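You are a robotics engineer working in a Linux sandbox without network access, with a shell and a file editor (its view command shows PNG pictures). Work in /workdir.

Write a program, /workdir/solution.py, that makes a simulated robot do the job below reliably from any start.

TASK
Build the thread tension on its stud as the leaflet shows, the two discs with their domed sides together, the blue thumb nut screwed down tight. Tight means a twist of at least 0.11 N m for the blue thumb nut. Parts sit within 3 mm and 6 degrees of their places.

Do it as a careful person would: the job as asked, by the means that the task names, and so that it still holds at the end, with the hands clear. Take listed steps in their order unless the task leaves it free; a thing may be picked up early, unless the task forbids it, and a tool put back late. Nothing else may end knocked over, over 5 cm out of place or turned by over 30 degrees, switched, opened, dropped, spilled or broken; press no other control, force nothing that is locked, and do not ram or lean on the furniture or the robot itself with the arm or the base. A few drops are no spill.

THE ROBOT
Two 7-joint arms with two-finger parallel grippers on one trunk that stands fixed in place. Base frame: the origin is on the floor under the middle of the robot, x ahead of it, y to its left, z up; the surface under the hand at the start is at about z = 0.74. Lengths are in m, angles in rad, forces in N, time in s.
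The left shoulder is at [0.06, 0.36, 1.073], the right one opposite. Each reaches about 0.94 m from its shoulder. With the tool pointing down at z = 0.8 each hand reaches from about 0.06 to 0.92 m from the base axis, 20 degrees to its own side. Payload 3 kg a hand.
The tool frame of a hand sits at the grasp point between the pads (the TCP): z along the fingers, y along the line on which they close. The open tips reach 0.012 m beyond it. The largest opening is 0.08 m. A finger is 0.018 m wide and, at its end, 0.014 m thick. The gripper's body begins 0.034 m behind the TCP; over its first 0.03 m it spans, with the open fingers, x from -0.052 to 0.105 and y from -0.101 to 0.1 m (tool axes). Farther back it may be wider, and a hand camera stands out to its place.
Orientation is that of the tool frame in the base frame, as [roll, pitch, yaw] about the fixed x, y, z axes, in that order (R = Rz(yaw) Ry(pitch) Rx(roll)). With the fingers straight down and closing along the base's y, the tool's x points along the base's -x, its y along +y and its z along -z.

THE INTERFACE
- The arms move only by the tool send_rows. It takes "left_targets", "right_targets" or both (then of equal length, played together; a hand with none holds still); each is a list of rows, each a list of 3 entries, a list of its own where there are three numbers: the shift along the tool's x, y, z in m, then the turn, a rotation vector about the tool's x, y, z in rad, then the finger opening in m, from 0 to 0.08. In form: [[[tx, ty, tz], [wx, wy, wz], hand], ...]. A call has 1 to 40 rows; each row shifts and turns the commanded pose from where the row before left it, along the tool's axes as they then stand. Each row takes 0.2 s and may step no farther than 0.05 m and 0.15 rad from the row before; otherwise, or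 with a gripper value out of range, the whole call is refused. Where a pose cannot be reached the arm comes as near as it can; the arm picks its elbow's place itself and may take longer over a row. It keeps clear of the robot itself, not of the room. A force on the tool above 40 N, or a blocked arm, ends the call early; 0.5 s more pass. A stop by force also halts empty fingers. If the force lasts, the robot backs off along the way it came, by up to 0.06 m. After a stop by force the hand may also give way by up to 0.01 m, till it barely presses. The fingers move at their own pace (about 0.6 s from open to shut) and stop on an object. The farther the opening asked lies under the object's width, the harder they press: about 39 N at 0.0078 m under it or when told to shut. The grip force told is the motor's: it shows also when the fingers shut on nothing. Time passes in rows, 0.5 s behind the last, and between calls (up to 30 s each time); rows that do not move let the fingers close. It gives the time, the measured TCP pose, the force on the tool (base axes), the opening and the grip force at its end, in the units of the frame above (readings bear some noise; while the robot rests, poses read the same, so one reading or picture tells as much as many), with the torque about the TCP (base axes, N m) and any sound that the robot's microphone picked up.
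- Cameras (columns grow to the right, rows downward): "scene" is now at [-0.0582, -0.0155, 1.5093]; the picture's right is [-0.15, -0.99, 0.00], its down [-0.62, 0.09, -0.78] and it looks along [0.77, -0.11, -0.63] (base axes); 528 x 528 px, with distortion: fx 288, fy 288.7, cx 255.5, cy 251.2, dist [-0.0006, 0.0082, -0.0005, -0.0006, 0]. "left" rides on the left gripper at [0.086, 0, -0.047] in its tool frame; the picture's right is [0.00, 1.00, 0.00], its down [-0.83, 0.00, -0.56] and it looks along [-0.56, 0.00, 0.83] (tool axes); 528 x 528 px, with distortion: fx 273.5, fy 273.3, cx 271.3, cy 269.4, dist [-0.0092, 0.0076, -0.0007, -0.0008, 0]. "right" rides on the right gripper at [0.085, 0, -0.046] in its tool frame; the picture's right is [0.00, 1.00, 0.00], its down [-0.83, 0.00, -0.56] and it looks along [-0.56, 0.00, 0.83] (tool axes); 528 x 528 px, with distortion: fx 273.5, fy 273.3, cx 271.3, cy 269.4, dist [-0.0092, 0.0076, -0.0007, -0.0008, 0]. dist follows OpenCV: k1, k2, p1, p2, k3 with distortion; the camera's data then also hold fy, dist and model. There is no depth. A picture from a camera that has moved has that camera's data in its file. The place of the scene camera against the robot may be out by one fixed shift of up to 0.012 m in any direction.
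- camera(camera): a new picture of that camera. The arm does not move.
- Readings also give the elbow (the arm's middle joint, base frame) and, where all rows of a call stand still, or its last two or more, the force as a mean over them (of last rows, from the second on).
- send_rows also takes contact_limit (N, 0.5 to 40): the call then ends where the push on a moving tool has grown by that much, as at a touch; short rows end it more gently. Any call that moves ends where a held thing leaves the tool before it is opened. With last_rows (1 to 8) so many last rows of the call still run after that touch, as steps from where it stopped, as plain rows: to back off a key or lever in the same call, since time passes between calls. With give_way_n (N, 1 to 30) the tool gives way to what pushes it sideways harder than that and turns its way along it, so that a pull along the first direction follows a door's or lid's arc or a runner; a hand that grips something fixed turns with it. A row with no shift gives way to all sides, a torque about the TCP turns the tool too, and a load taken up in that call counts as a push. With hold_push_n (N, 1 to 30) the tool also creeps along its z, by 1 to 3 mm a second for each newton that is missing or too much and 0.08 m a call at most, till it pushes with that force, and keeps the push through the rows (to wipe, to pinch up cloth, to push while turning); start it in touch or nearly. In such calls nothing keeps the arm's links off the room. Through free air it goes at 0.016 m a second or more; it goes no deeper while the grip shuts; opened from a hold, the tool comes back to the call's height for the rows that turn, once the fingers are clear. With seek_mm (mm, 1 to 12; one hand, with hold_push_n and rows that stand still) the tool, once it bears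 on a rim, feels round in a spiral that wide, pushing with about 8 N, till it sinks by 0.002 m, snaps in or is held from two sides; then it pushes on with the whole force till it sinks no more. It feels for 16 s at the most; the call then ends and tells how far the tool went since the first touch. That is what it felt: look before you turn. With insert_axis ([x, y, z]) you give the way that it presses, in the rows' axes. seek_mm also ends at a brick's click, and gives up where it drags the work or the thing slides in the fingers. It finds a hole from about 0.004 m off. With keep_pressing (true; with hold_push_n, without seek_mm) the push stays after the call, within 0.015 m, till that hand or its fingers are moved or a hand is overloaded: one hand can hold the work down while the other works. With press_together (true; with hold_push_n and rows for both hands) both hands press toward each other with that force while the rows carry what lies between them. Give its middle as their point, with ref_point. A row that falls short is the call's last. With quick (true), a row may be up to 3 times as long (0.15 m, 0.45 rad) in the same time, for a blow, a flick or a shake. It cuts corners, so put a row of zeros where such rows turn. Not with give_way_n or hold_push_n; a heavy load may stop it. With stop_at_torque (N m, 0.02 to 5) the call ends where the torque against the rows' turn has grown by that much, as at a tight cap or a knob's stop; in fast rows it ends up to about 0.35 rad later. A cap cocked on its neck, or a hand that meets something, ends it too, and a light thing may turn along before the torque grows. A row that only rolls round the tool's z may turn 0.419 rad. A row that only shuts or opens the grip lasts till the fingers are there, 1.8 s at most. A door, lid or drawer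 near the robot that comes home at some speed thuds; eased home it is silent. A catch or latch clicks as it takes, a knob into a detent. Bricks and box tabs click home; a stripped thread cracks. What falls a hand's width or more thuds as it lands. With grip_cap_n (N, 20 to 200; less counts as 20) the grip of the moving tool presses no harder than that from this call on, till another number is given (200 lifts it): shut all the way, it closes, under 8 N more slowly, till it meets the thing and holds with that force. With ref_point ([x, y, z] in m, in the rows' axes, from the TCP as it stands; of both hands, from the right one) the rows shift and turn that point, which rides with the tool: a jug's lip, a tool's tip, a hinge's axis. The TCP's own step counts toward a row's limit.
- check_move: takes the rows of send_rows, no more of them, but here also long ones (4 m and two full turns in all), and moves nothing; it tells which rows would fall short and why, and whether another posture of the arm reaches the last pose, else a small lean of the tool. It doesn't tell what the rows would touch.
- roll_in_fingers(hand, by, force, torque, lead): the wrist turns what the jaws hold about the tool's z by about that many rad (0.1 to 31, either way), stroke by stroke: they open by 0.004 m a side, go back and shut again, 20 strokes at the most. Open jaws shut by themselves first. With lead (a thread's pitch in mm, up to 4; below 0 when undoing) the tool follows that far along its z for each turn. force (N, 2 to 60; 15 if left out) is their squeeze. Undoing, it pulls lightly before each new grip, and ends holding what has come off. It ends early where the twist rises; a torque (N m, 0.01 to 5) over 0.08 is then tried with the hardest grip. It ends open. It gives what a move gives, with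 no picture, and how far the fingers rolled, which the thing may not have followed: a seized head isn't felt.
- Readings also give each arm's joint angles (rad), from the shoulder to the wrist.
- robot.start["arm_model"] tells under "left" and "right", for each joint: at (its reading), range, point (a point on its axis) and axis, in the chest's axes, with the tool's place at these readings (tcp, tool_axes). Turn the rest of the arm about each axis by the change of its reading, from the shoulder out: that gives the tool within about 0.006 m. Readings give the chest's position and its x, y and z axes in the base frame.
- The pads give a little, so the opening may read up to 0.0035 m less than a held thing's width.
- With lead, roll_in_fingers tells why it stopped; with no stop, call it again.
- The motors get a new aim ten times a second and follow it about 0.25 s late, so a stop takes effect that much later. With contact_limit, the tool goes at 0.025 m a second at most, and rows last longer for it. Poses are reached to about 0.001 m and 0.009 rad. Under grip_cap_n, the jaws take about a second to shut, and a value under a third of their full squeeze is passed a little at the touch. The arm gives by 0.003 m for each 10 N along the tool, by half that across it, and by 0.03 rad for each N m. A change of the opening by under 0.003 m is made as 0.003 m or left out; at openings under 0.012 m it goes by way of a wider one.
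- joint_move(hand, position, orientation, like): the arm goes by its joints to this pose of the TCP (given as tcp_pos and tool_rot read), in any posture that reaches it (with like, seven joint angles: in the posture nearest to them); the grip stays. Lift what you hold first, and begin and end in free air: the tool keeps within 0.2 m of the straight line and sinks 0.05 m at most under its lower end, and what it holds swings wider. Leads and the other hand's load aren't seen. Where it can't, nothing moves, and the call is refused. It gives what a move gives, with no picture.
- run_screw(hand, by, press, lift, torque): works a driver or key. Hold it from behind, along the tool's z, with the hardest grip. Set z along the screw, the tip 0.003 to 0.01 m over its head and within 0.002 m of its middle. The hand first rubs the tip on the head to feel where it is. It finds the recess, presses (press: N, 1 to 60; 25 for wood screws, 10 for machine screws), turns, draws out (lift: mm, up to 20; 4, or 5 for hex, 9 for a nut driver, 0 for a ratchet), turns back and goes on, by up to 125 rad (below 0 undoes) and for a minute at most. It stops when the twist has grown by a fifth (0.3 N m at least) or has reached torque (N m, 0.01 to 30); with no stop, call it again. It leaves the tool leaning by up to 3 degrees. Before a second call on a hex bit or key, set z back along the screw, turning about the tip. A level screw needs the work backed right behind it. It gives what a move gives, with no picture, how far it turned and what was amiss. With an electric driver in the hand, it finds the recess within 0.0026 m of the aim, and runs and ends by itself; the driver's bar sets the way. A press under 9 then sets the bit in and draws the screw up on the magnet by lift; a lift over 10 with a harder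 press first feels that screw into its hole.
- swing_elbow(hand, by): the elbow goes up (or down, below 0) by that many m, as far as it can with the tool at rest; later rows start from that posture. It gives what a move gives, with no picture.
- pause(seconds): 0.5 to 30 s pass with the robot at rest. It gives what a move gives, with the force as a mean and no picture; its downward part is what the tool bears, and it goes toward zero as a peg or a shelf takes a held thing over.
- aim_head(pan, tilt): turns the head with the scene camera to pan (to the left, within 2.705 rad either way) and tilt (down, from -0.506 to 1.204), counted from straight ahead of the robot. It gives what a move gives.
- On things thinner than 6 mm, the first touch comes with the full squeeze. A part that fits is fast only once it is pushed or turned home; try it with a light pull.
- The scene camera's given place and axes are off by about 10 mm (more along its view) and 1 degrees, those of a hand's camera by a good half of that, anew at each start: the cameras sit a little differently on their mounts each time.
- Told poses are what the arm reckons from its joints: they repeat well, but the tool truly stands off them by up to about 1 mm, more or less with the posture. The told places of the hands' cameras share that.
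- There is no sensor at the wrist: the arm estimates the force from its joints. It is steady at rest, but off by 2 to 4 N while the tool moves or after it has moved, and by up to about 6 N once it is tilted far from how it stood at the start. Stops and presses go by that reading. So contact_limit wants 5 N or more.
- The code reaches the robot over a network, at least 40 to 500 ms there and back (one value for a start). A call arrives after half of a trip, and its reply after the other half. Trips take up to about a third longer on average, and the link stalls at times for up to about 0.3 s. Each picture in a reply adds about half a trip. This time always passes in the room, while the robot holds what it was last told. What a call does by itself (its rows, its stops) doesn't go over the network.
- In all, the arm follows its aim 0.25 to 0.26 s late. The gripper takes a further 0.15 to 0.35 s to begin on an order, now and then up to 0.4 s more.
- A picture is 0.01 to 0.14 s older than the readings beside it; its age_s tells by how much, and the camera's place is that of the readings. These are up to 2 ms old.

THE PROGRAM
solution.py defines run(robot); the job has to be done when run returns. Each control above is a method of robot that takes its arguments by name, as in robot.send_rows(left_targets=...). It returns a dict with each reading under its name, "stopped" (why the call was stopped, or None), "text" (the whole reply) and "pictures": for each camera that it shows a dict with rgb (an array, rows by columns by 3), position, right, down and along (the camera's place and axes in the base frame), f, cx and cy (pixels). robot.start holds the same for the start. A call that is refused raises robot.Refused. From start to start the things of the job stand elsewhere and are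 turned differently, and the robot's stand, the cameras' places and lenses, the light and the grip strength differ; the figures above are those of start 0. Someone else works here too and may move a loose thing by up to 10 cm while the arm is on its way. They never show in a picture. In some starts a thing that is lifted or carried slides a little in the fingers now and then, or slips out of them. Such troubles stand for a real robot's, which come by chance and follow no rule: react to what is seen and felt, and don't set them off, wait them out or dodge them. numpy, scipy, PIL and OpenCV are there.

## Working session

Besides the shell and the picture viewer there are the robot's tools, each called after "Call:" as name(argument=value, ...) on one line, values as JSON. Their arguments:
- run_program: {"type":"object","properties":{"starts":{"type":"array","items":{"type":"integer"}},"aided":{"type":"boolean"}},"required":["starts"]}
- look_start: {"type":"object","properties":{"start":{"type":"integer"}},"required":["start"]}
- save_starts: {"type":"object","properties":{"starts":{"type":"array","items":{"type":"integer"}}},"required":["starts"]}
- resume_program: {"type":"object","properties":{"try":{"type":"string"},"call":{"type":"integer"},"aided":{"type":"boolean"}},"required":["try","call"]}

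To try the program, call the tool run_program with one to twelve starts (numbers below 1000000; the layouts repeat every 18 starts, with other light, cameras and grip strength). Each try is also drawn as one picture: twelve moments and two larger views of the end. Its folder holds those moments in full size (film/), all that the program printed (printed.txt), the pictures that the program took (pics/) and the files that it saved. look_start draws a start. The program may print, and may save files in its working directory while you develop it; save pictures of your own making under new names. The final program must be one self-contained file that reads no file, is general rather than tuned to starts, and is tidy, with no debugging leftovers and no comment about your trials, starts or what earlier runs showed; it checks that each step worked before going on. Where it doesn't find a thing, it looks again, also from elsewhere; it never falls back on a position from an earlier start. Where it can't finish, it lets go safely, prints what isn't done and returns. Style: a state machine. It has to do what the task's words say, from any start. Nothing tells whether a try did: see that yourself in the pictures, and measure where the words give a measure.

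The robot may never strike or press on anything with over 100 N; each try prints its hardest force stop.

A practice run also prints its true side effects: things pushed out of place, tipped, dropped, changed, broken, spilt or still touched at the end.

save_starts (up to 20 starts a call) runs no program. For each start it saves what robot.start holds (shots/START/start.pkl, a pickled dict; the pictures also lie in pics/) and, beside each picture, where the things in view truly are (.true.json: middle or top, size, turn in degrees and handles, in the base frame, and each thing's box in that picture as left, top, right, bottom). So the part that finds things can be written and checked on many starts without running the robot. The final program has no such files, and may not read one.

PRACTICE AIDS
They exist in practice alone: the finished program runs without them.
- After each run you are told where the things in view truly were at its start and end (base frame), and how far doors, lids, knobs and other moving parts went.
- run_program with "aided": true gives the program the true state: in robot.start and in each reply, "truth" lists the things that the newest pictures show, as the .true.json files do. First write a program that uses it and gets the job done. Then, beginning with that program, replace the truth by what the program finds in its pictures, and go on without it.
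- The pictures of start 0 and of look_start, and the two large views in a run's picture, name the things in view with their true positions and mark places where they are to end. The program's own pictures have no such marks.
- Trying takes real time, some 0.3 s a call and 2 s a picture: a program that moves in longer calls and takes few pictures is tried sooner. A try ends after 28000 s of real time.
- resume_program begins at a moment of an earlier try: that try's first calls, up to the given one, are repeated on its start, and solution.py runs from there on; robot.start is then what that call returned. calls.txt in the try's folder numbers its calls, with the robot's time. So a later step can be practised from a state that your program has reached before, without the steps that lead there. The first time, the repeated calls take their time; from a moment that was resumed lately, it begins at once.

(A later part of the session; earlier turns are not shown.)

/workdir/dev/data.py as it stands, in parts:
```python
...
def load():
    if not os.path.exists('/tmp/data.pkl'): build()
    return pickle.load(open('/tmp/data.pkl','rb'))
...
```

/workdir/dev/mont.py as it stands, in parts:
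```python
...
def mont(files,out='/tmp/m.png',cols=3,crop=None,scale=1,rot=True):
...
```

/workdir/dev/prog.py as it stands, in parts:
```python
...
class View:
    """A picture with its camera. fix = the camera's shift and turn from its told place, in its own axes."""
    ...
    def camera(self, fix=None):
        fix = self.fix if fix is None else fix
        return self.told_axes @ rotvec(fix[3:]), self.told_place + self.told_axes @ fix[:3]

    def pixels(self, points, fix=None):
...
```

```bash
cd /workdir/dev; cat p5_job.py tail_dev.py
```

```text
# ---------------------------------------------------------------- the job

VANTAGES = ((0.55, 0.21, 1.08), (0.46, 0.34, 1.06), (0.64, 0.16, 1.05), (0.42, 0.16, 1.0))     # x, outward, z
PARKED = (0.38, 0.48, 1.0)
LEVELS = (PEG_Z, BOARD_Z, TABLE_Z, PLATE_Z)     # what a loose part can lie on
TIPS = 0.0123                                   # from the TCP to the finger tips
GRIP_N = 30
HOVER = 0.005                                   # from the stud's tip up to the part while it is aligned
NUDGES = 0.001 * np.array([(0, 0), (0, 0), (0, 0), (0.8, 0), (-0.8, 0), (0, 0.7), (0, -0.7), (1.6, 0), (-1.6, 0)])
TIGHT = 0.2                                     # N m; the task asks for 0.11 at least


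class State(Enum):
    SURVEY = auto()
    CHOOSE = auto()
    APPROACH = auto()
    GRASP = auto()
    LAY_DOWN = auto()
    CARRY = auto()
    ALIGN = auto()
    THREAD = auto()
    INSPECT = auto()
    SCREW = auto()
    WITHDRAW = auto()
    DONE = auto()


def apart(one, other):
    return np.linalg.norm(one[:2] - other[:2])


def at_height(place, z):
    return np.r_[place[:2], z]


def yaw_of(axes):
    return np.arctan2(-axes[0, 1], axes[1, 1])


class Job:
    def __init__(self, robot):
        self.arms = [Arm(robot, side) for side in ("left", "right")]
        self.arm = None             # the one at work
        self.room = None
        self.built = 0              # how many parts of the leaflet's order are in place
        self.views = []             # the pictures of the last survey
        self.ruled_out = []         # places in those pictures where the wanted part is not
        self.emptied = []           # places in those pictures that parts have been taken from
        self.target = None          # where the wanted part is thought to lie
        self.shunned = []           # yaws at which the hand met something on its way to the part
        self.held = None            # the pose of the part in the hand
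        self.surveys = self.attempts = 0    # for the part in work
        self.looks = self.misses = 0        # over the stud

    def run(self):
        state = State.SURVEY
        while state is not State.DONE:
            state = getattr(self, state.name.lower())()

    # ---- helpers

    @property
    def part(self):
        return LEAFLET_ORDER[self.built]

    @property
    def seat(self):
        """The height of the underside of the part in work, once it is in its place."""
        return PLATE_Z + sum(part.height for part in LEAFLET_ORDER[:self.built])

    def holding(self):
        return abs(self.arm.width - 2 * self.part.radius + 0.0015) < (0.006 if self.part is SPRING else 0.003)

    def travel(self, arm, place, yaw=0.0):
        """Takes a hand to a place at the height of travel or above it, keeping clear of tall things."""
        rows = arm.rows_to(at_height(arm.place, TRAVEL_Z), stride=0.02) if arm.place[2] < TRAVEL_Z - 0.01 else []
        if self.room and not self.room.way_is_clear(arm.place, yaw_of(arm.axes), place, yaw):
            back = min(arm.place[0], place[0]) - 0.1
            rows += arm.rows_to(np.r_[back, arm.place[1:]]) + arm.rows_to(np.r_[back, place[1:]], upright(yaw))
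        return arm.send(rows + arm.rows_to(place, upright(yaw)))

    def park(self, arm):
        place = np.multiply(PARKED, [1, arm.outward, 1])
        if np.linalg.norm(arm.place - place) > 0.03:
            self.travel(arm, place)

    def lost(self):
        print(f"The {self.part.name} has left the fingers; looking for it.")
        self.arm.grip(0.05)
        return State.SURVEY

    # ---- states

    def survey(self):
        """Both hands look over the table, each time from somewhere else."""
        self.surveys += 1
        if self.surveys > 2 * len(VANTAGES):
            print(f"Cannot find the {self.part.name if self.room else 'stud'}.")
            return State.WITHDRAW
        vantage = VANTAGES[(self.surveys - 1) % len(VANTAGES)]
        self.views, self.ruled_out, self.emptied = [], [], []
        for arm in sorted(self.arms, key=lambda arm: arm is not self.arm):
            arm.opening = 0.08
            self.travel(arm, np.multiply(vantage, [1, arm.outward, 1]))
            view = arm.look()
            if arm.fix_support < 0.6:
                arm.fix, arm.fix_support = calibrate_on_pads(view)
                view.fix = arm.fix
            self.views.append(view)
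        if self.room is None:
            base, sureness = max(map(find_base, self.views), key=lambda found: found[1])
            if sureness < 0.5:
                return State.SURVEY
            self.room = Room(base)
        self.room.learn(self.views)
        return State.CHOOSE

    def choose(self):
        """Takes the likeliest place of the wanted part from the survey."""
        part, candidates = self.part, []
        for view in self.views:
            for place, score in sightings(view, part, self.room.base):
                if all(apart(place, other) > 0.025 for other in self.ruled_out + self.emptied):
                    if part.colour == "steel":
                        score += 0.3 * (disc_side(view, part, np.r_[place, 0, 0]) is part)
                    candidates.append((score, place))
        if not candidates:
            return State.SURVEY
        self.target, self.shunned = max(candidates, key=lambda candidate: candidate[0])[1], []
        return State.APPROACH

    def approach(self):
        """Brings a hand over the part and measures where it lies, from two heights."""
        part, base = self.part, self.room.base
        self.attempts += 1
        if self.attempts > 20:
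            print(f"Cannot get the {part.name} onto the stud.")
            return State.WITHDRAW
        able = [arm for arm in self.arms if arm.distance(self.target) < REACH]
        if not able:
            self.ruled_out.append(self.target)
            return State.CHOOSE
        arm = min(able, key=lambda arm: max(arm.distance(self.target), arm.distance(base)) - 0.03 * (arm is self.arm))
        self.park(self.arms[arm is self.arms[0]])
        self.arm, arm.opening = arm, 2 * part.radius + 0.016
        yaw = self.room.best_yaw(self.target + UP * part.grip_height, arm.opening, self.shunned)
        self.travel(arm, at_height(self.target, TRAVEL_Z), yaw)

        view = arm.look()
        for place, _ in sorted(sightings(view, part, base), key=lambda sighting: apart(sighting[0], self.target)):
            if all(apart(place, other) > 0.025 for other in self.ruled_out):
                high = locate(view, part, place, LEVELS)
                pose, sureness = max(high, key=lambda found: found[1])
                if sureness > 0.4 and is_part(view, part, pose):
                    break
        else:
            self.ruled_out.append(self.target)
            return State.CHOOSE
        if apart(pose, self.target) > 0.03:
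            self.emptied.append(self.target)
            self.target = pose[:3]
            return State.APPROACH

        arm.move(at_height(pose, PLATE_Z + 0.032), upright(yaw), stride=0.02)
        view = arm.look()
        low = [locate(view, part, guess, [level], span=0.005)[0] for (guess, _), level in zip(high, LEVELS)]
        misfit = [apart(one, other) - 0.003 * (a + b) for (one, a), (other, b) in zip(high, low)]
        level = int(np.argmin(misfit))
        if low[level][1] < 0.4 or apart(high[level][0], low[level][0]) > 0.003:
            return State.APPROACH
        self.target = at_height(low[level][0], LEVELS[level])
        return State.GRASP

    def grasp(self):
        """Sets the open fingers round the part, looks once more, shuts them and lifts."""
        part, arm, level = self.part, self.arm, self.target[2]
        yaw = self.room.best_yaw(self.target + UP * part.grip_height, arm.opening, self.shunned)
        arm.move(at_height(self.target, arm.place[2]), upright(yaw))
        if level == PEG_Z:
            arm.lower(level + part.grip_height)
        elif not arm.lower(level + TIPS - 0.004, touch=6):
            arm.move(arm.place + UP * 0.0005)
        if arm.place[2] > level + max(part.grip_height, TIPS) + 0.002:
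            self.shunned.append(yaw)
            return State.APPROACH

        view = arm.look()
        (pose, sureness), = locate(view, part, self.target, [level], span=0.004)
        if sureness < 0.3 or apart(pose, arm.place) > 0.004:
            return State.APPROACH
        if apart(pose, arm.place) > 0.0007:
            arm.move(at_height(pose, arm.place[2]))
        offset = (pose[:3] - arm.place) @ arm.axes @ DOWN_TOOL
        self.held = np.array([offset[0], 0, offset[2], 0, 0])
        arm.grip(0, grip_cap_n=GRIP_N)
        if not self.holding():
            arm.grip(2 * part.radius + 0.016)
            return State.APPROACH
        self.emptied.append(self.target)
        arm.move(arm.place + UP * 0.012, stride=0.006)
        return State.CARRY if arm.distance(self.room.base) < REACH + 0.01 else State.LAY_DOWN

    def lay_down(self):
        """Puts the held part on the bare table, where either hand can take it afresh."""
        part, arm = self.part, self.arm
        spot = self.room.free_spot(self.arms)
        self.travel(arm, at_height(spot, TRAVEL_Z), self.room.best_yaw(spot + UP * TIPS))
        if self.holding():
            arm.move(at_height(spot, TABLE_Z + 0.035), stride=0.025)
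        if not self.holding():
            return self.lost()
        arm.lower(TABLE_Z + TIPS - 0.004, touch=6)
        arm.send(arm.rows_to(arm.place + UP * 0.0003) + arm.still_rows(1, 2 * part.radius + 0.016))
        self.target, self.shunned = spot, []
        return State.APPROACH

    def carry(self):
        """Takes the held part over the stud."""
        above = at_height(self.room.base, TRAVEL_Z)
        self.travel(self.arm, above, self.room.best_yaw(at_height(above, TIP_Z)))
        self.looks = self.misses = 0
        return State.ALIGN

    def align(self):
        """Measures the part's hole and the stud's tip in one picture, and brings the one over the other."""
        part, arm = self.part, self.arm
        if not self.holding():
            return self.lost()
        view = arm.look()
        self.looks += 1
        self.held, _ = find_in_hand(view, part, self.held)
        body = in_hand(view)(part_points(part, rings(part.profile), self.held))
        tip, _ = find_stud(view, self.room.base, self.seat, view.hand_mask | view.covered_by([body], 3))
        nudge = arm.axes @ np.r_[NUDGES[self.misses], 0]
        miss = tip + nudge + UP * HOVER - in_hand(view)(self.held[:3])
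        if np.linalg.norm(miss[:2]) < 0.0004 and abs(miss[2]) < 0.002 or self.looks > 4:
            return State.THREAD
        arm.move(arm.place + miss, upright(yaw_of(arm.axes)), stride=0.004, contact_limit=8)
        return State.ALIGN

    def thread(self):
        """Lowers the part onto the stud and lets it slide home; where it meets the tip, backs off for a new try."""
        part, arm = self.part, self.arm
        arm.lower(max(TIP_Z - 0.027, self.seat + (0.002 if part is NUT else 0.005)) - self.held[2])
        if not self.holding():
            return self.lost()
        if arm.place[2] + self.held[2] > TIP_Z - 0.0025:
            arm.move(arm.place + UP * HOVER)
            self.looks, self.misses = 0, self.misses + 1
            return State.ALIGN if self.misses < len(NUDGES) else State.LAY_DOWN
        if part is NUT:
            return State.SCREW
        arm.grip(2 * part.radius + 0.01)
        return State.INSPECT

    def inspect(self):
        """Checks that the part sits on the stud where the leaflet shows it."""
        part, arm = self.part, self.arm
        arm.opening = 0.05
        arm.move(at_height(arm.place, TRAVEL_Z), stride=0.02)
        view = arm.look()
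        (pose, sureness), = locate(view, part, at_height(self.room.base, self.seat), [self.seat], span=0.004)
        print(f"The {part.name} is in place.")
        self.built, self.surveys, self.attempts, self.ruled_out = self.built + 1, 0, 0, []
        return State.WITHDRAW if part is NUT else State.CHOOSE

    def screw(self):
        """Turns the nut down, in strokes that keep the hand clear of the leaflet, till it is tight."""
        arm = self.arm
        place, turned, tight = arm.place.copy(), 0.0, 0
        first, last = self.room.stroke(place)
        while tight < 2 and turned < 9 * 2 * np.pi:
            arm.send(arm.still_rows(1, 2 * NUT.radius + 0.012)
                     + arm.rows_to(place - UP * PITCH * turned / (2 * np.pi), upright(first), swing=0.4),
                     grip_cap_n=200)
            tight = tight + 1 if arm.roll(first - last, TIGHT) else 0
            turned += arm.reply["fingers rolled"]
        return State.INSPECT

    def withdraw(self):
        """Takes both hands clear and tells what is left undone."""
        for arm in sorted(self.arms, key=lambda arm: arm is not self.arm):
            self.park(arm)
        if self.built < len(LEAFLET_ORDER):
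            print("Not done:", ", ".join(part.name for part in LEAFLET_ORDER[self.built:]))
        return State.DONE


def run(robot):
    Job(robot).run()


# ================= development tail
import pickle as _pk, time as _tm
np.set_printoptions(precision=4, suppress=True, linewidth=200)
_L = {'views': [], 'truth': {}, 't': 0}
def _mm(v): return '[' + ' '.join(f'{x*1e3:.1f}' for x in v) + ']'
class _Robot:
    def __init__(s, r): s._r = r; s.start = r.start; s.Refused = r.Refused; s.n = 0
    def __getattr__(s, k):
        f = getattr(s._r, k)
        def g(**kw):
            r = f(**kw); s.n += 1; _L['n'] = s.n; _L['t'] = r.get('time', _L['t'])
            if r.get('stopped') or r.get('sound'):
                h = 'left' if 'left_targets' in kw or kw.get('hand') == 'left' else 'right'
                print(f"    #{s.n} t{_L['t']} STOP {(r['stopped'] or '').split(';')[0][:150]} | {r.get('sound','')} z={r.get(h+'_tcp_pos')} w={r.get(h+'_width')}")
            for t in r.get('truth', []) or []:
                if k == 'camera': _L.setdefault('now', []).append(t)
            return r
        return g
_look = Arm.look
def look(s):
    _L['now'] = []; v = _look(s); j = _L['job']
    _L['views'].append(dict(state=_L['state'], built=j.built, h=s.side, n=_L['n'], fix=s.fix, mount=s.mount, w=v.opening, truth=_L['now'], held=j.held, base=j.room and j.room.base, target=j.target,
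        pic=dict(rgb=v.rgb, position=v.told_place, right=v.told_axes[:, 0], down=v.told_axes[:, 1], along=v.told_axes[:, 2], f=v.focal[0], fy=v.focal[1], cx=v.centre[0], cy=v.centre[1], dist=v.dist)))
    tr = [(t['centre'], t['tilt']) for t in _L['now'] if j.built < 7 and t['name'][:4] == j.part.name[:4]]
    print(f"  view{len(_L['views'])-1} #{_L['n']} {s.side} tcp{_mm(v.tcp)} yaw{yaw_of(v.tool_axes):.2f} w{v.opening} truth{tr}")
    return v
Arm.look = look
_lower = Arm.lower
def lower(s, z, touch=8):
    p0 = s.place.copy(); ok = _lower(s, z, touch)
    if _L['state'] == 'THREAD':
        keep = s.place, s.axes; v = s.look(); s.place, s.axes = keep
        j = _L['job']; off = (in_hand(v)(j.held[:3]) - _L['tip'])
        print('   LOWERED', j.built, s.side, 'blocked' if off[2] > -0.0025 else 'on', 'before', _mm((off + p0 - v.tcp)[:2]), 'after', _mm(off))
    return ok
Arm.lower = lower
_fs = find_stud
def find_stud(*a):
    r = _fs(*a); _L['tip'] = r[0]; return r
def _wrap(name, fmt):
    f = globals()[name]
    def g(*a, **k):
        r = f(*a, **k); print('     ', name, fmt(r)); return r
    globals()[name] = g
_wrap('locate', lambda r: ' '.join(f'{_mm(p[:3])}{s:.2f}' for p, s in r))
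_wrap('find_stud', lambda r: f'{_mm(r[0])} {r[1]:.2f}')
_wrap('find_in_hand', lambda r: f'{_mm(r[0])} {r[1]:.2f}')
_wrap('unevenness', lambda r: f'{r:.3f}')
for _s in State:
    if _s is not State.DONE:
        def _mk(_s, f):
            def g(s):
                _L['job'] = s; _L['state'] = _s.name
                print(f"{_s.name} t{_L['t']} #{_L.get('n')} built{s.built}", '' if s.target is None else _mm(s.target), '' if s.held is None else _mm(s.held)); return f(s)
            return g
        setattr(Job, _s.name.lower(), _mk(_s, getattr(Job, _s.name.lower())))
_run = run
def run(robot):
    import io, contextlib, traceback
    buf = io.StringIO()
    try:
        with contextlib.redirect_stdout(buf): _run(_Robot(robot))
    finally:
        open('log.txt', 'w').write(buf.getvalue()); _pk.dump(_L['views'], open('views.pkl', 'wb'))
        print('\n'.join(l for l in buf.getvalue().splitlines() if l[:3] in ('The', 'Not', 'Can') and 'in place' not in l), 'built', _L['job'].built)
```

```bash
cd /workdir; cut -c1-230 runs/014_start7/log.txt | head -90; grep -h LOWERED runs/014_*/log.txt
```

```text
SURVEY t0 #None built0  
  view0 #2 left tcp[549.7 209.2 1079.8] yaw-0.00 w0.0799 truth[([0.775, -0.127, 0.764], 0)]
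  view1 #4 right tcp[549.8 -210.2 1080.1] yaw-0.00 w0.0799 truth[([0.775, -0.127, 0.764], 0)]
CHOOSE t2.8 #4 built0  
APPROACH t2.8 #4 built0 [771.9 -133.4 762.0] 
  view2 #7 right tcp[771.9 -132.7 857.9] yaw0.00 w0.0459 truth[([0.775, -0.127, 0.764], 0)]
      locate [775.0 -128.3 761.8]0.92 [782.7 -129.1 750.1]0.57 [788.4 -130.2 740.0]0.36 [763.7 -128.4 778.0]0.44
  view3 #9 right tcp[774.5 -128.0 809.4] yaw0.00 w0.0459 truth[([0.775, -0.127, 0.764], 0)]
      locate [775.1 -128.1 761.9]0.91
      locate [786.1 -126.6 750.0]0.47
      locate [794.4 -125.2 740.0]0.31
      locate [758.8 -128.5 778.0]0.22
GRASP t11.3 #9 built0 [775.1 -128.1 762.0] 
  view4 #12 right tcp[775.2 -128.2 771.3] yaw-0.00 w0.0459 truth[([0.775, -0.127, 0.764], 0)]
      locate [775.1 -127.7 762.1]0.96
CARRY t18.0 #14 built0 [775.1 -128.1 762.0] [-0.1 0.0 -9.1 0.0 0.0]
    #15 t20.5 STOP stopped in row 10 (right hand): the held thing left the tool |  z=[0.7051, 0.0383, 0.8572] w=0.0
ALIGN t20.5 #15 built0 [775.1 -128.1 762.0] [-0.1 0.0 -9.1 0.0 0.0]
The red felt washer has left the fingers; looking for it.
SURVEY t21.9 #16 built0 [775.1 -128.1 762.0] [-0.1 0.0 -9.1 0.0 0.0]
  view5 #18 right tcp[459.2 -340.0 1060.2] yaw0.00 w0.0799 truth[([0.73, -0.016, 0.742], 0)]
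  view6 #20 left tcp[459.6 341.2 1060.4] yaw-0.00 w0.0799 truth[([0.73, -0.016, 0.742], 0)]
CHOOSE t28.0 #20 built0 [775.1 -128.1 762.0] [-0.1 0.0 -9.1 0.0 0.0]
APPROACH t28.0 #20 built0 [706.2 -44.5 762.0] [-0.1 0.0 -9.1 0.0 0.0]
  view7 #23 right tcp[707.0 -44.6 856.0] yaw1.31 w0.0459 truth[([0.73, -0.016, 0.742], 0)]
      locate [723.9 -31.9 762.0]0.53 [726.4 -24.4 750.1]0.56 [730.4 -17.7 739.9]1.00 [720.2 -40.1 778.0]0.39
APPROACH t34.3 #23 built0 [730.4 -17.7 739.9] [-0.1 0.0 -9.1 0.0 0.0]
  view8 #25 right tcp[730.3 -17.8 859.0] yaw-0.87 w0.0459 truth[([0.73, -0.016, 0.742], 0)]
      locate [723.1 -6.5 761.9]0.49 [725.2 -12.5 750.1]0.67 [729.5 -16.7 740.1]1.00 [718.3 -3.7 777.9]0.41
  view9 #27 right tcp[730.2 -17.7 809.8] yaw-0.87 w0.0459 truth[([0.73, -0.016, 0.742], 0)]
      locate [720.1 -2.0 762.0]0.31
      locate [724.6 -10.2 749.9]0.43
      locate [729.6 -16.6 740.1]0.79
      locate [713.8 -3.2 777.9]0.09
GRASP t40.5 #27 built0 [729.6 -16.6 740.0] [-0.1 0.0 -9.1 0.0 0.0]
    #29 t45.7 STOP stopped in row 16 (right hand): the force on the tool changed by as much as was asked |  z=[0.7295, -0.0159, 0.7523] w=0.0459
  view10 #31 right tcp[729.8 -16.1 752.4] yaw-0.70 w0.0459 truth[([0.73, -0.016, 0.742], 0)]
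      locate [726.0 -19.0 740.1]0.00
APPROACH t46.5 #31 built0 [729.6 -16.6 740.0] [-0.1 0.0 -9.1 0.0 0.0]
  view11 #33 right tcp[728.4 -17.0 858.6] yaw-0.70 w0.0459 truth[([0.73, -0.016, 0.742], 0)]
      locate [721.3 -7.5 762.1]0.57 [724.4 -13.7 750.1]0.57 [729.3 -16.6 740.0]1.00 [716.9 -4.0 778.0]0.63
  view12 #35 right tcp[729.2 -17.0 809.7] yaw-0.70 w0.0459 truth[([0.73, -0.016, 0.742], 0)]
      locate [721.0 -8.1 762.2]0.43
      locate [723.3 -12.6 749.7]0.58
      locate [729.6 -16.7 740.1]0.91
      locate [711.2 -4.8 778.0]0.17
GRASP t50.3 #35 built0 [729.6 -16.7 740.0] [-0.1 0.0 -9.1 0.0 0.0]
    #37 t55.3 STOP stopped in row 16 (right hand): the force on the tool changed by as much as was asked |  z=[0.7293, -0.016, 0.7521] w=0.0459
  view13 #39 right tcp[729.8 -16.1 752.3] yaw-0.70 w0.0459 truth[([0.73, -0.016, 0.742], 0)]
      locate [729.5 -19.4 740.3]0.00
APPROACH t56.1 #39 built0 [729.6 -16.7 740.0] [-0.1 0.0 -9.1 0.0 0.0]
  view14 #41 right tcp[729.3 -16.8 858.3] yaw-0.70 w0.0459 truth[([0.73, -0.016, 0.742], 0)]
      locate [720.8 -7.5 761.9]0.59 [724.5 -13.7 750.1]0.49 [729.2 -16.7 740.0]1.00 [716.9 -4.0 778.0]0.53
  view15 #43 right tcp[729.9 -17.1 810.6] yaw-0.70 w0.0459 truth[([0.73, -0.016, 0.742], 0)]
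      locate [717.7 -4.0 762.0]0.34
      locate [723.4 -11.9 749.8]0.45
      locate [729.7 -16.8 740.0]0.98
      locate [714.6 -3.8 777.9]0.13
GRASP t59.9 #43 built0 [729.7 -16.8 740.0] [-0.1 0.0 -9.1 0.0 0.0]
    #45 t64.9 STOP stopped in row 16 (right hand): the force on the tool changed by as much as was asked |  z=[0.73, -0.0154, 0.7523] w=0.0459
  view16 #47 right tcp[728.9 -16.6 752.1] yaw-0.70 w0.0459 truth[([0.73, -0.016, 0.742], 0)]
      locate [730.4 -18.3 740.3]0.00
APPROACH t65.7 #47 built0 [729.7 -16.8 740.0] [-0.1 0.0 -9.1 0.0 0.0]
  view17 #49 right tcp[730.7 -16.6 858.6] yaw-0.69 w0.0459 truth[([0.73, -0.016, 0.742], 0)]
      locate [721.5 -7.6 762.1]0.58 [725.2 -12.5 750.1]0.61 [729.4 -16.8 740.1]1.00 [717.0 -4.2 778.1]0.42
  view18 #51 right tcp[729.5 -17.2 810.0] yaw-0.70 w0.0459 truth[([0.73, -0.016, 0.742], 0)]
      locate [717.1 -3.9 762.0]0.31
      locate [723.3 -12.3 749.6]0.51
      locate [729.5 -16.7 740.0]0.94
      locate [714.4 -3.4 778.0]0.07
GRASP t69.4 #51 built0 [729.5 -16.7 740.0] [-0.1 0.0 -9.1 0.0 0.0]
    #53 t74.5 STOP stopped in row 16 (right hand): the force on the tool changed by as much as was asked |  z=[0.729, -0.0167, 0.7522] w=0.0459
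  view19 #55 right tcp[729.3 -16.3 752.1] yaw-0.70 w0.0459 truth[([0.73, -0.016, 0.742], 0)]
      locate [729.9 -18.7 740.2]0.00
APPROACH t75.3 #55 built0 [729.5 -16.7 740.0] [-0.1 0.0 -9.1 0.0 0.0]
  view20 #57 right tcp[729.5 -17.1 858.4] yaw-0.70 w0.0459 truth[([0.73, -0.016, 0.742], 0)]
      locate [721.5 -7.4 762.1]0.56 [724.6 -13.3 750.1]0.59 [729.4 -16.7 740.1]1.00 [717.1 -4.1 778.0]0.60
  view21 #59 right tcp[730.0 -16.3 810.5] yaw-0.70 w0.0459 truth[([0.73, -0.016, 0.742], 0)]
      locate [719.1 -6.1 761.9]0.40
      locate [723.2 -12.5 749.9]0.56
      locate [729.7 -16.6 740.0]0.96
      locate [715.0 -3.7 777.9]0.13
GRASP t79.1 #59 built0 [729.7 -16.6 740.0] [-0.1 0.0 -9.1 0.0 0.0]
    #61 t84.1 STOP stopped in row 16 (right hand): the force on the tool changed by as much as was asked |  z=[0.7297, -0.0173, 0.752] w=0.0459
  view22 #63 right tcp[729.9 -17.1 752.3] yaw-0.70 w0.0459 truth[([0.73, -0.016, 0.742], 0)]
      locate [728.9 -17.4 740.6]0.00
APPROACH t84.9 #63 built0 [729.7 -16.6 740.0] [-0.1 0.0 -9.1 0.0 0.0]
  view23 #65 right tcp[729.8 -16.9 858.8] yaw-0.70 w0.0459 truth[([0.73, -0.016, 0.742], 0)]
      locate [721.8 -7.7 762.0]0.57 [724.8 -13.8 750.0]0.52 [729.4 -16.7 740.2]1.00 [717.3 -4.1 777.9]0.58
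  view24 #67 right tcp[729.1 -15.9 810.0] yaw-0.70 w0.0459 truth[([0.73, -0.016, 0.742], 0)]
   LOWERED 0 left on before [0.1 0.0] after [0.1 0.7 -28.0]
   LOWERED 1 left on before [0.0 -0.1] after [-0.3 0.0 -28.2]
   LOWERED 0 left on before [-0.7 -0.5] after [-0.6 -0.3 -26.9]
   LOWERED 1 left on before [-0.0 0.3] after [-0.1 0.1 -27.4]
   LOWERED 0 right blocked before [0.2 -0.0] after [-0.1 0.1 -0.2]
   LOWERED 0 right blocked before [0.3 -0.1] after [0.0 -0.2 -0.1]
   LOWERED 0 right blocked before [0.2 -0.2] after [0.0 -0.2 -0.3]
   LOWERED 0 right on before [-0.8 0.1] after [-1.3 -0.3 -26.8]
   LOWERED 1 right on before [-0.1 -0.3] after [-0.4 -0.5 -27.2]
   LOWERED 0 right blocked before [0.2 0.0] after [0.3 0.0 -0.2]
   LOWERED 0 right blocked before [0.3 -0.1] after [0.4 -0.0 -0.3]
   LOWERED 0 right blocked before [0.4 -0.1] after [0.4 -0.1 -0.1]
   LOWERED 0 right on before [-0.6 -0.3] after [-0.6 -0.2 -27.7]
   LOWERED 1 left on before [-0.5 -0.7] after [-0.3 -0.5 -27.3]
   LOWERED 0 right on before [-0.3 -0.2] after [-0.7 -0.1 -27.1]
   LOWERED 1 left on before [0.4 -0.1] after [-0.2 -0.5 -28.8]
   LOWERED 2 right on before [0.2 0.2] after [0.1 -0.3 -27.6]
   LOWERED 3 right on before [-0.1 0.3] after [-0.3 -0.3 -27.6]
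   LOWERED 4 left on before [0.1 0.4] after [0.2 0.3 -25.9]
   LOWERED 5 right on before [-0.1 0.4] after [-0.2 0.2 -9.1]
   LOWERED 6 left on before [-0.6 0.1] after [-0.3 0.0 -3.5]
   LOWERED 0 left blocked before [0.3 -0.3] after [0.5 -0.4 -0.2]
   LOWERED 0 left on before [-0.3 -0.2] after [-0.6 -0.0 -27.1]
   LOWERED 1 left on before [0.1 -0.4] after [0.3 0.2 -27.3]
   LOWERED 0 right blocked before [0.2 0.3] after [0.2 0.3 0.5]
   LOWERED 0 right blocked before [0.4 0.0] after [-0.0 0.1 -0.2]
   LOWERED 0 right blocked before [0.1 0.1] after [0.1 0.3 -0.1]
   LOWERED 0 right on before [-0.7 0.0] after [-1.1 0.3 -27.0]
   LOWERED 1 right blocked before [0.4 -0.0] after [0.8 0.1 1.8]
   LOWERED 1 right on before [0.3 0.1] after [0.2 0.2 -26.9]
   LOWERED 0 right on before [-0.4 -0.0] after [-0.0 0.1 -12.9]
   LOWERED 1 right on before [-0.1 -0.3] after [-0.3 -0.3 -26.8]
   LOWERED 0 right on before [0.0 0.2] after [0.2 0.4 -26.6]
   LOWERED 1 left on before [-0.3 -0.2] after [-0.6 0.2 -26.8]
   LOWERED 2 right on before [0.1 -0.3] after [0.1 -0.3 -26.3]
   LOWERED 3 left on before [-0.2 -0.1] after [-0.4 0.0 -26.8]
   LOWERED 4 left on before [0.1 0.4] after [-0.2 0.6 -26.6]
   LOWERED 5 right on before [0.0 0.3] after [1.3 -0.3 -8.0]
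   LOWERED 6 left on before [0.1 -0.2] after [-0.0 -0.0 -3.4]
   LOWERED 0 left on before [-0.1 -0.3] after [0.6 0.5 -27.1]
   LOWERED 1 left on before [0.3 0.2] after [0.4 0.5 -27.2]
   LOWERED 0 left blocked before [0.0 0.2] after [-0.1 0.4 0.2]
   LOWERED 0 left blocked before [0.1 -0.0] after [0.1 0.1 0.1]
   LOWERED 0 left blocked before [-0.0 0.3] after [-0.3 0.5 -0.6]
   LOWERED 0 left on before [-0.9 0.4] after [-0.3 0.1 -26.9]
   LOWERED 1 left blocked before [0.2 0.1] after [-0.0 0.3 0.2]
   LOWERED 1 left blocked before [0.1 0.3] after [-0.2 0.4 -0.3]
   LOWERED 1 left on before [-0.0 0.3] after [-0.5 0.2 -12.5]
```

```bash
cd /workdir; cat dev/data.py dev/mont.py; ls runs/014_start1; cut -c1-200 runs/014_start1/log.txt | sed -n 1,75p
```

```text
from prog import *
import pickle,json,glob,os
np.set_printoptions(precision=2,suppress=True,linewidth=170)
NAMES={('red felt washer',0):FELT,('tension disc',0):DOME_UP,('tension disc',180):DOME_DOWN,('brass release washer',0):BRASS,('cone spring',0):SPRING,('black stop washer',0):STOP,('blue thumb nut',0):NUT}
def mount_of(d,h):
    v=View(d['pictures'][h]); Rt=Rotation.from_euler('xyz',d[h+'_tool_rot']).as_matrix(); return Rt.T@v.told_axes, Rt.T@(v.told_place-d[h+'_tcp_pos'])
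def build():
    out=[]; layouts={}
    for s in range(18):
        tr={}
        for f in glob.glob(f'../shots/{s}/pics/*.true.json'):
            for t in json.load(open(f))['things']: tr[(t['name'],t['tilt'])]=t
        layouts[s]=tr
    def add(s,start,entries):
        cal={}
        for h in('left','right'):
            m=mount_of(start,h); v=View(start['pictures'][h],mount=m); cal[h]=(calibrate_on_pads(v)[0],m)
            out.append(dict(s=s,tag='start',h=h,pic=start['pictures'][h],fix=cal[h][0],mount=m,w=0.08))
        for tag,h,r,last in entries:
            out.append(dict(s=s,tag=tag,h=h,pic=r['pictures'][h],fix=cal[h][0],mount=cal[h][1],w=last[h+'_width']))
    for s in range(18):
        f=f'../runs/005_start{s}/log.pkl'
        add(s,pickle.load(open(f'../shots/{s}/start.pkl','rb')),pickle.load(open(f,'rb')) if os.path.exists(f) else [])
    for f in sorted(glob.glob('../runs/01[01]_start*/log.pkl')):
        s=int(f.split('start')[1].split('/')[0]); st,L,tr=pickle.load(open(f,'rb')); add(s,st,L)
        for k,t in tr.items(): layouts[s%18].setdefault(k,t)
    pickle.dump((out,layouts),open('/tmp/data.pkl','wb'))
def load():
    if not os.path.exists('/tmp/data.pkl'): build()
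    return pickle.load(open('/tmp/data.pkl','rb'))
def view(e): return View(e['pic'],e['fix'],e['mount'],e['w'])
def truth(layouts,s): return {NAMES[k]:np.array(t['centre'])-[0,0,NAMES[k].height/2] for k,t in layouts[s%18].items() if k in NAMES}
if __name__=='__main__':
    build(); D,lay=load(); print(len(D),[len(truth(lay,s)) for s in range(18)])
import sys
from PIL import Image, ImageDraw
def mont(files,out='/tmp/m.png',cols=3,crop=None,scale=1,rot=True):
    ims=[]
    for f in files:
        im=Image.open(f).convert('RGB') if isinstance(f,str) else Image.fromarray(f)
        if crop: im=im.crop(crop)
        if rot: im=im.rotate(180)
        im=im.resize((int(im.width*scale),int(im.height*scale)),Image.BICUBIC)
        if isinstance(f,str): ImageDraw.Draw(im).text((3,3),f.split('/')[-1],fill=(255,255,0))
        ims.append(im)
    w,h=ims[0].size; rows=(len(ims)+cols-1)//cols
    M=Image.new('RGB',(w*cols,h*rows))
    for i,im in enumerate(ims): M.paste(im,((i%cols)*w,(i//cols)*h))
    M.save(out)
calls.txt
film
film.png
log.txt
pics
printed.txt
solution.py
views.pkl
SURVEY t0 #None built0  
  view0 #2 left tcp[549.8 209.6 1080.0] yaw-0.00 w0.08 truth[([0.71, -0.095, 0.764], 0)]
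  view1 #4 right tcp[549.7 -209.8 1079.9] yaw-0.00 w0.08 truth[([0.71, -0.095, 0.764], 0)]
CHOOSE t3.0 #4 built0  
APPROACH t3.0 #4 built0 [713.0 -97.0 762.0] 
  view2 #7 right tcp[712.2 -96.6 857.7] yaw-0.00 w0.0461 truth[([0.71, -0.095, 0.764], 0)]
      locate [710.4 -94.5 762.0]0.89 [717.0 -93.5 750.0]0.32 [723.3 -90.6 740.0]0.33 [699.2 -95.4 778.0]0.52
  view3 #9 right tcp[710.5 -94.2 810.2] yaw-0.00 w0.0461 truth[([0.71, -0.095, 0.764], 0)]
      locate [709.6 -95.3 762.3]0.94
      locate [721.7 -92.5 750.0]0.42
      locate [730.1 -90.2 740.0]0.27
      locate [692.6 -96.8 777.9]0.26
GRASP t11.0 #9 built0 [709.6 -95.3 762.0] 
  view4 #12 right tcp[709.4 -95.3 770.6] yaw0.01 w0.0461 truth[([0.71, -0.095, 0.764], 0)]
      locate [709.5 -94.6 762.4]0.98
LAY_DOWN t17.2 #14 built0 [709.6 -95.3 762.0] [0.1 0.0 -8.2 0.0 0.0]
    #17 t23.5 STOP stopped in row 7 (right hand): the force on the tool changed by as much as was asked |  z=[0.6611, 0.0852, 0.7523] w=0.0291
APPROACH t24.7 #18 built0 [660.0 85.0 740.0] [0.1 0.0 -8.2 0.0 0.0]
  view5 #21 left tcp[659.2 84.4 857.6] yaw-0.00 w0.0461 truth[([0.662, 0.085, 0.742], 0)]
      locate [650.5 84.0 762.2]0.41 [655.9 85.1 750.1]0.57 [662.6 84.5 739.9]1.00 [640.5 83.3 778.0]0.33
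  view6 #23 left tcp[663.1 84.9 810.6] yaw-0.00 w0.0461 truth[([0.662, 0.085, 0.742], 0)]
      locate [645.6 84.3 762.0]0.37
      locate [654.7 85.5 749.8]0.57
      locate [662.7 85.3 740.7]1.00
      locate [640.0 84.6 778.1]0.13
GRASP t35.4 #23 built0 [662.7 85.3 740.0] [0.1 0.0 -8.2 0.0 0.0]
    #25 t40.1 STOP stopped in row 16 (left hand): the force on the tool changed by as much as was asked |  z=[0.6621, 0.0853, 0.7529] w=0.0461
  view7 #27 left tcp[662.1 85.1 753.0] yaw-0.00 w0.0461 truth[([0.662, 0.085, 0.742], 0)]
      locate [662.1 85.4 741.0]1.00
CARRY t43.9 #29 built0 [662.7 85.3 740.0] [0.0 0.0 -12.0 0.0 0.0]
ALIGN t46.2 #30 built0 [662.7 85.3 740.0] [0.0 0.0 -12.0 0.0 0.0]
  view8 #31 left tcp[798.9 105.0 859.6] yaw0.00 w0.0288 truth[([0.799, 0.104, 0.848], 0)]
      find_in_hand [-0.1 -0.1 -12.3 -1.0 8.4] 0.97
      find_stud [796.3 106.6 828.9] 0.95
ALIGN t47.7 #32 built0 [662.7 85.3 740.0] [-0.1 -0.1 -12.3 -1.0 8.4]
  view9 #33 left tcp[796.9 106.6 845.2] yaw0.00 w0.0288 truth[([0.797, 0.106, 0.834], 0)]
      find_in_hand [-0.1 -0.1 -12.4 -1.0 9.0] 0.98
      find_stud [796.1 108.3 826.7] 0.94
ALIGN t48.6 #34 built0 [662.7 85.3 740.0] [-0.1 -0.1 -12.4 -1.0 9.0]
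  view10 #35 left tcp[795.6 108.6 844.6] yaw0.00 w0.0288 truth[([0.796, 0.108, 0.833], 0)]
      find_in_hand [-0.1 -0.1 -12.4 -1.2 10.0] 1.00
      find_stud [795.9 108.3 827.0] 0.94
ALIGN t49.5 #36 built0 [662.7 85.3 740.0] [-0.1 -0.1 -12.4 -1.2 10.0]
  view11 #37 left tcp[796.5 108.6 844.2] yaw0.00 w0.0288 truth[([0.796, 0.108, 0.833], 0)]
      find_in_hand [-0.1 -0.0 -12.4 -1.3 9.7] 1.00
      find_stud [796.2 108.2 827.1] 0.94
ALIGN t50.4 #38 built0 [662.7 85.3 740.0] [-0.1 -0.0 -12.4 -1.3 9.7]
  view12 #39 left tcp[795.9 107.4 844.4] yaw0.00 w0.0288 truth[([0.796, 0.107, 0.833], 0)]
      find_in_hand [-0.1 -0.0 -12.4 -1.1 9.5] 1.00
      find_stud [795.7 107.4 827.0] 0.94
THREAD t50.4 #39 built0 [662.7 85.3 740.0] [-0.1 -0.0 -12.4 -1.1 9.5]
  view13 #41 left tcp[795.9 108.2 811.4] yaw0.00 w0.0288 truth[([0.796, 0.108, 0.8], 0)]
   LOWERED 0 left on before [0.1 0.0] after [0.1 0.7 -28.0]
INSPECT t54.0 #42 built0 [662.7 85.3 740.0] [-0.1 -0.0 -12.4 -1.1 9.5]
  view14 #44 left tcp[796.1 107.9 858.0] yaw0.00 w0.0498 truth[([0.796, 0.108, 0.78], 0)]
      locate [797.0 107.9 778.1]0.95
The red felt washer is in place.
CHOOSE t55.1 #44 built1 [662.7 85.3 740.0] [-0.1 -0.0 -12.4 -1.1 9.5]
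      unevenness 0.149
      unevenness 0.023
      unevenness 0.007
APPROACH t55.1 #44 built1 [741.6 369.8 762.0] [-0.1 -0.0 -12.4 -1.1 9.5]
  view15 #46 left tcp[741.7 369.1 858.3] yaw0.00 w0.0498 truth[([0.743, 0.371, 0.764], 0), ([0.748, -0.149, 0.764], 180)]
      locate [743.4 371.5 762.7]0.91 [751.6 370.3 750.1]0.42 [758.2 375.8 740.0]0.39 [731.9 370.9 777.9]0.53
      unevenness 0.201
  view16 #48 left tcp[743.1 372.3 809.9] yaw-0.00 w0.0498 truth[([0.743, 0.371, 0.764], 0), ([0.748, -0.149, 0.764], 180)]
      locate [742.7 371.4 763.2]0.94
      locate [755.5 374.6 750.1]0.34
      locate [765.2 377.0 740.0]0.34
      locate [726.5 369.5 777.5]0.30
GRASP t59.4 #48 built1 [742.7 371.4 762.0] [-0.1 -0.0 -12.4 -1.1 9.5]
  view17 #51 left tcp[742.7 371.3 771.4] yaw0.00 w0.0498 truth[([0.743, 0.371, 0.764], 0), ([0.748, -0.149, 0.764], 180)]
      locate [742.7 371.6 763.5]0.91
CARRY t65.8 #53 built1 [742.7 371.4 762.0] [-0.1 0.0 -7.9 0.0 0.0]
ALIGN t69.5 #54 built1 [742.7 371.4 762.0] [-0.1 0.0 -7.9 0.0 0.0]
```

```bash
cd /workdir/dev; cat > rv.py <<'E'
from prog import *
import pickle,glob,os
from mont import mont
np.set_printoptions(precision=2,suppress=True,linewidth=170)
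def rload(run): return pickle.load(open(f'/workdir/runs/{run}/views.pkl','rb'))
def V(e): return View(e['pic'],e['fix'],e['mount'],e['w'])
def runs(pat): return sorted(os.path.basename(os.path.dirname(f)) for f in glob.glob(f'/workdir/runs/{pat}/views.pkl'))
def crop(v,p,half=0.03,size=160):
    c=v.pixels(np.array(p,float)); r=half*v.focal[0]/((np.array(p)-v.camera()[1])@v.camera()[0][:,2])
    M=np.array([[-r*2/size,0,c[0]+r],[0,-r*2/size,c[1]+r]])
    return cv2.warpAffine(v.rgb,M,(size,size),flags=cv2.INTER_CUBIC|cv2.WARP_INVERSE_MAP)
E
python -c "
from rv import *
L=rload('014_start7')
mont([L[i]['pic']['rgb'] for i in (8,9,10)],cols=3)
"; grep -B12 -A12 -- '-12.[59]\]$' ../runs/014_start*/log.txt | grep -E 'STOP|LOWERED|INSPECT|locate|view' | cut -c1-210 | tail -32
```

```text
../runs/014_start5/log.txt-  view8 #23 right tcp[646.8 -189.2 839.1] yaw0.00 w0.0289 truth[([0.648, -0.189, 0.832], 0)]
../runs/014_start5/log.txt-  view9 #25 right tcp[645.7 -189.0 839.1] yaw0.00 w0.0289 truth[([0.647, -0.189, 0.832], 0)]
../runs/014_start5/log.txt-    #26 t40.8 STOP stopped in row 7 (right hand): the force on the tool changed by as much as was asked |  z=[0.6458, -0.1889, 0.8213] w=0.0289
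../runs/014_start5/log.txt-  view10 #27 right tcp[646.1 -188.9 821.4] yaw0.00 w0.0289 truth[([0.647, -0.189, 0.815], 2)]
../runs/014_start5/log.txt:   LOWERED 0 right on before [-0.4 -0.0] after [-0.0 0.1 -12.9]
../runs/014_start5/log.txt-INSPECT t42.9 #28 built0 [564.4 -343.5 762.0] [0.2 0.0 -8.4 1.0 -5.8]
../runs/014_start5/log.txt-  view11 #30 right tcp[646.0 -188.5 858.3] yaw0.00 w0.0499 truth[([0.646, -0.189, 0.78], 0)]
../runs/014_start5/log.txt-      locate [647.2 -188.9 778.2]0.95
../runs/014_start5/log.txt-  view12 #32 right tcp[528.9 -397.7 857.8] yaw-0.01 w0.0499 truth[([0.591, 0.046, 0.764], 0), ([0.525, -0.397, 0.764], 180)]
../runs/014_start5/log.txt-      locate [527.9 -396.9 762.6]0.97 [535.7 -398.5 750.0]0.35 [537.7 -398.0 740.0]0.14 [516.7 -397.1 778.0]0.49
../runs/014_start9/log.txt-    #79 t96.3 STOP stopped in row 4 (left hand): the force on the tool changed by as much as was asked |  z=[0.7252, 0.0849, 0.8341] w=0.032
../runs/014_start9/log.txt-  view30 #80 left tcp[725.4 84.9 834.4] yaw0.00 w0.032 truth[([0.726, 0.085, 0.827], 2), ([0.684, -0.195, 0.764], 180)]
../runs/014_start9/log.txt-   LOWERED 1 left blocked before [0.1 0.3] after [-0.2 0.4 -0.3]
../runs/014_start9/log.txt-  view31 #82 left tcp[725.5 85.1 839.8] yaw0.00 w0.032 truth[([0.726, 0.085, 0.832], 2), ([0.684, -0.195, 0.764], 180)]
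../runs/014_start9/log.txt-    #83 t99.7 STOP stopped in row 6 (left hand): the force on the tool changed by as much as was asked |  z=[0.7251, 0.0849, 0.8225] w=0.032
../runs/014_start9/log.txt-  view32 #84 left tcp[725.1 85.0 822.4] yaw0.00 w0.032 truth[([0.726, 0.085, 0.815], 3), ([0.684, -0.195, 0.764], 180)]
../runs/014_start9/log.txt:   LOWERED 1 left on before [-0.0 0.3] after [-0.5 0.2 -12.5]
../runs/014_start9/log.txt-INSPECT t101.2 #85 built1 [652.0 220.1 762.0] [0.5 -0.0 -8.9 -28.5 16.7]
../runs/014_start9/log.txt-  view33 #87 left tcp[725.3 84.7 857.8] yaw0.00 w0.05 truth[([0.725, 0.085, 0.784], 0), ([0.684, -0.195, 0.764], 180)]
../runs/014_start9/log.txt-      locate [725.8 84.4 782.6]0.85
../runs/014_start9/log.txt-  view34 #90 right tcp[683.0 -193.4 858.1] yaw-0.00 w0.0495 truth[([0.725, 0.085, 0.784], 0), ([0.684, -0.195, 0.764], 180)]
../runs/014_start9/log.txt-      locate [683.8 -195.2 763.2]0.74 [693.1 -193.7 750.1]0.36 [699.5 -192.7 740.0]0.29 [673.4 -196.7 778.0]0.44
```

View /tmp/m.png

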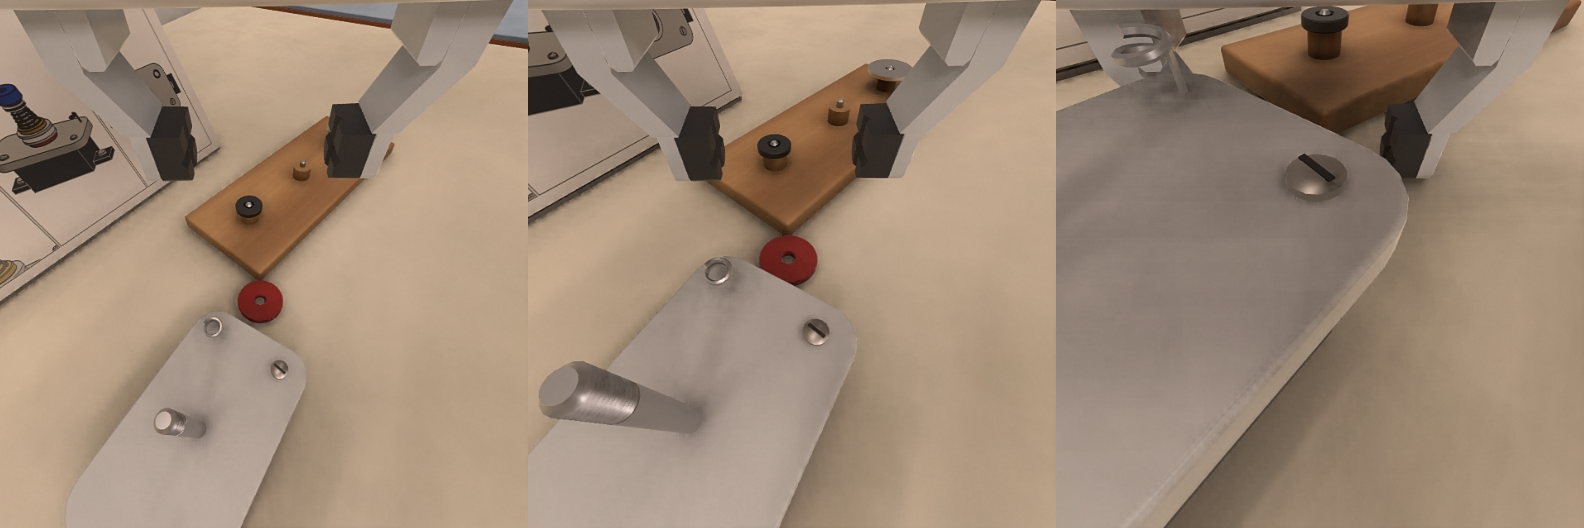

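```bash
cd /workdir/dev; cat > t_disc0.py <<'E'
from rv import *
rows=[]
for r in runs('014_*'):
    L=rload(r); got={0:[],180:[]}
    for i,e in enumerate(L):
        if e['state'] not in('APPROACH',): continue
        v=V(e)
        for t in e['truth']:
            if t['name']=='tension disc' and np.linalg.norm(np.array(t['centre'][:2])-v.tcp[:2])<0.01 and abs(t['centre'][2]-.764)<.002:
                got[0 if t['tilt']<90 else 180].append(crop(v,t['centre'],0.024,130))
    z=np.zeros((130,130,3),np.uint8)
    rows.append((got[0]+[z,z])[:2]+(got[180]+[z,z])[:2])
    print(r,len(got[0]),len(got[180]))
mont([im for row in rows for im in row],cols=12,rot=False)
E
python t_disc0.py
```

```text
014_start1 2 9
014_start10 2 9
014_start11 9 2
014_start12 2 7
014_start2 2 2
014_start3 0 2
014_start4 9 2
014_start5 9 2
014_start6 2 2
014_start7 0 0
014_start8 2 9
014_start9 2 8
```

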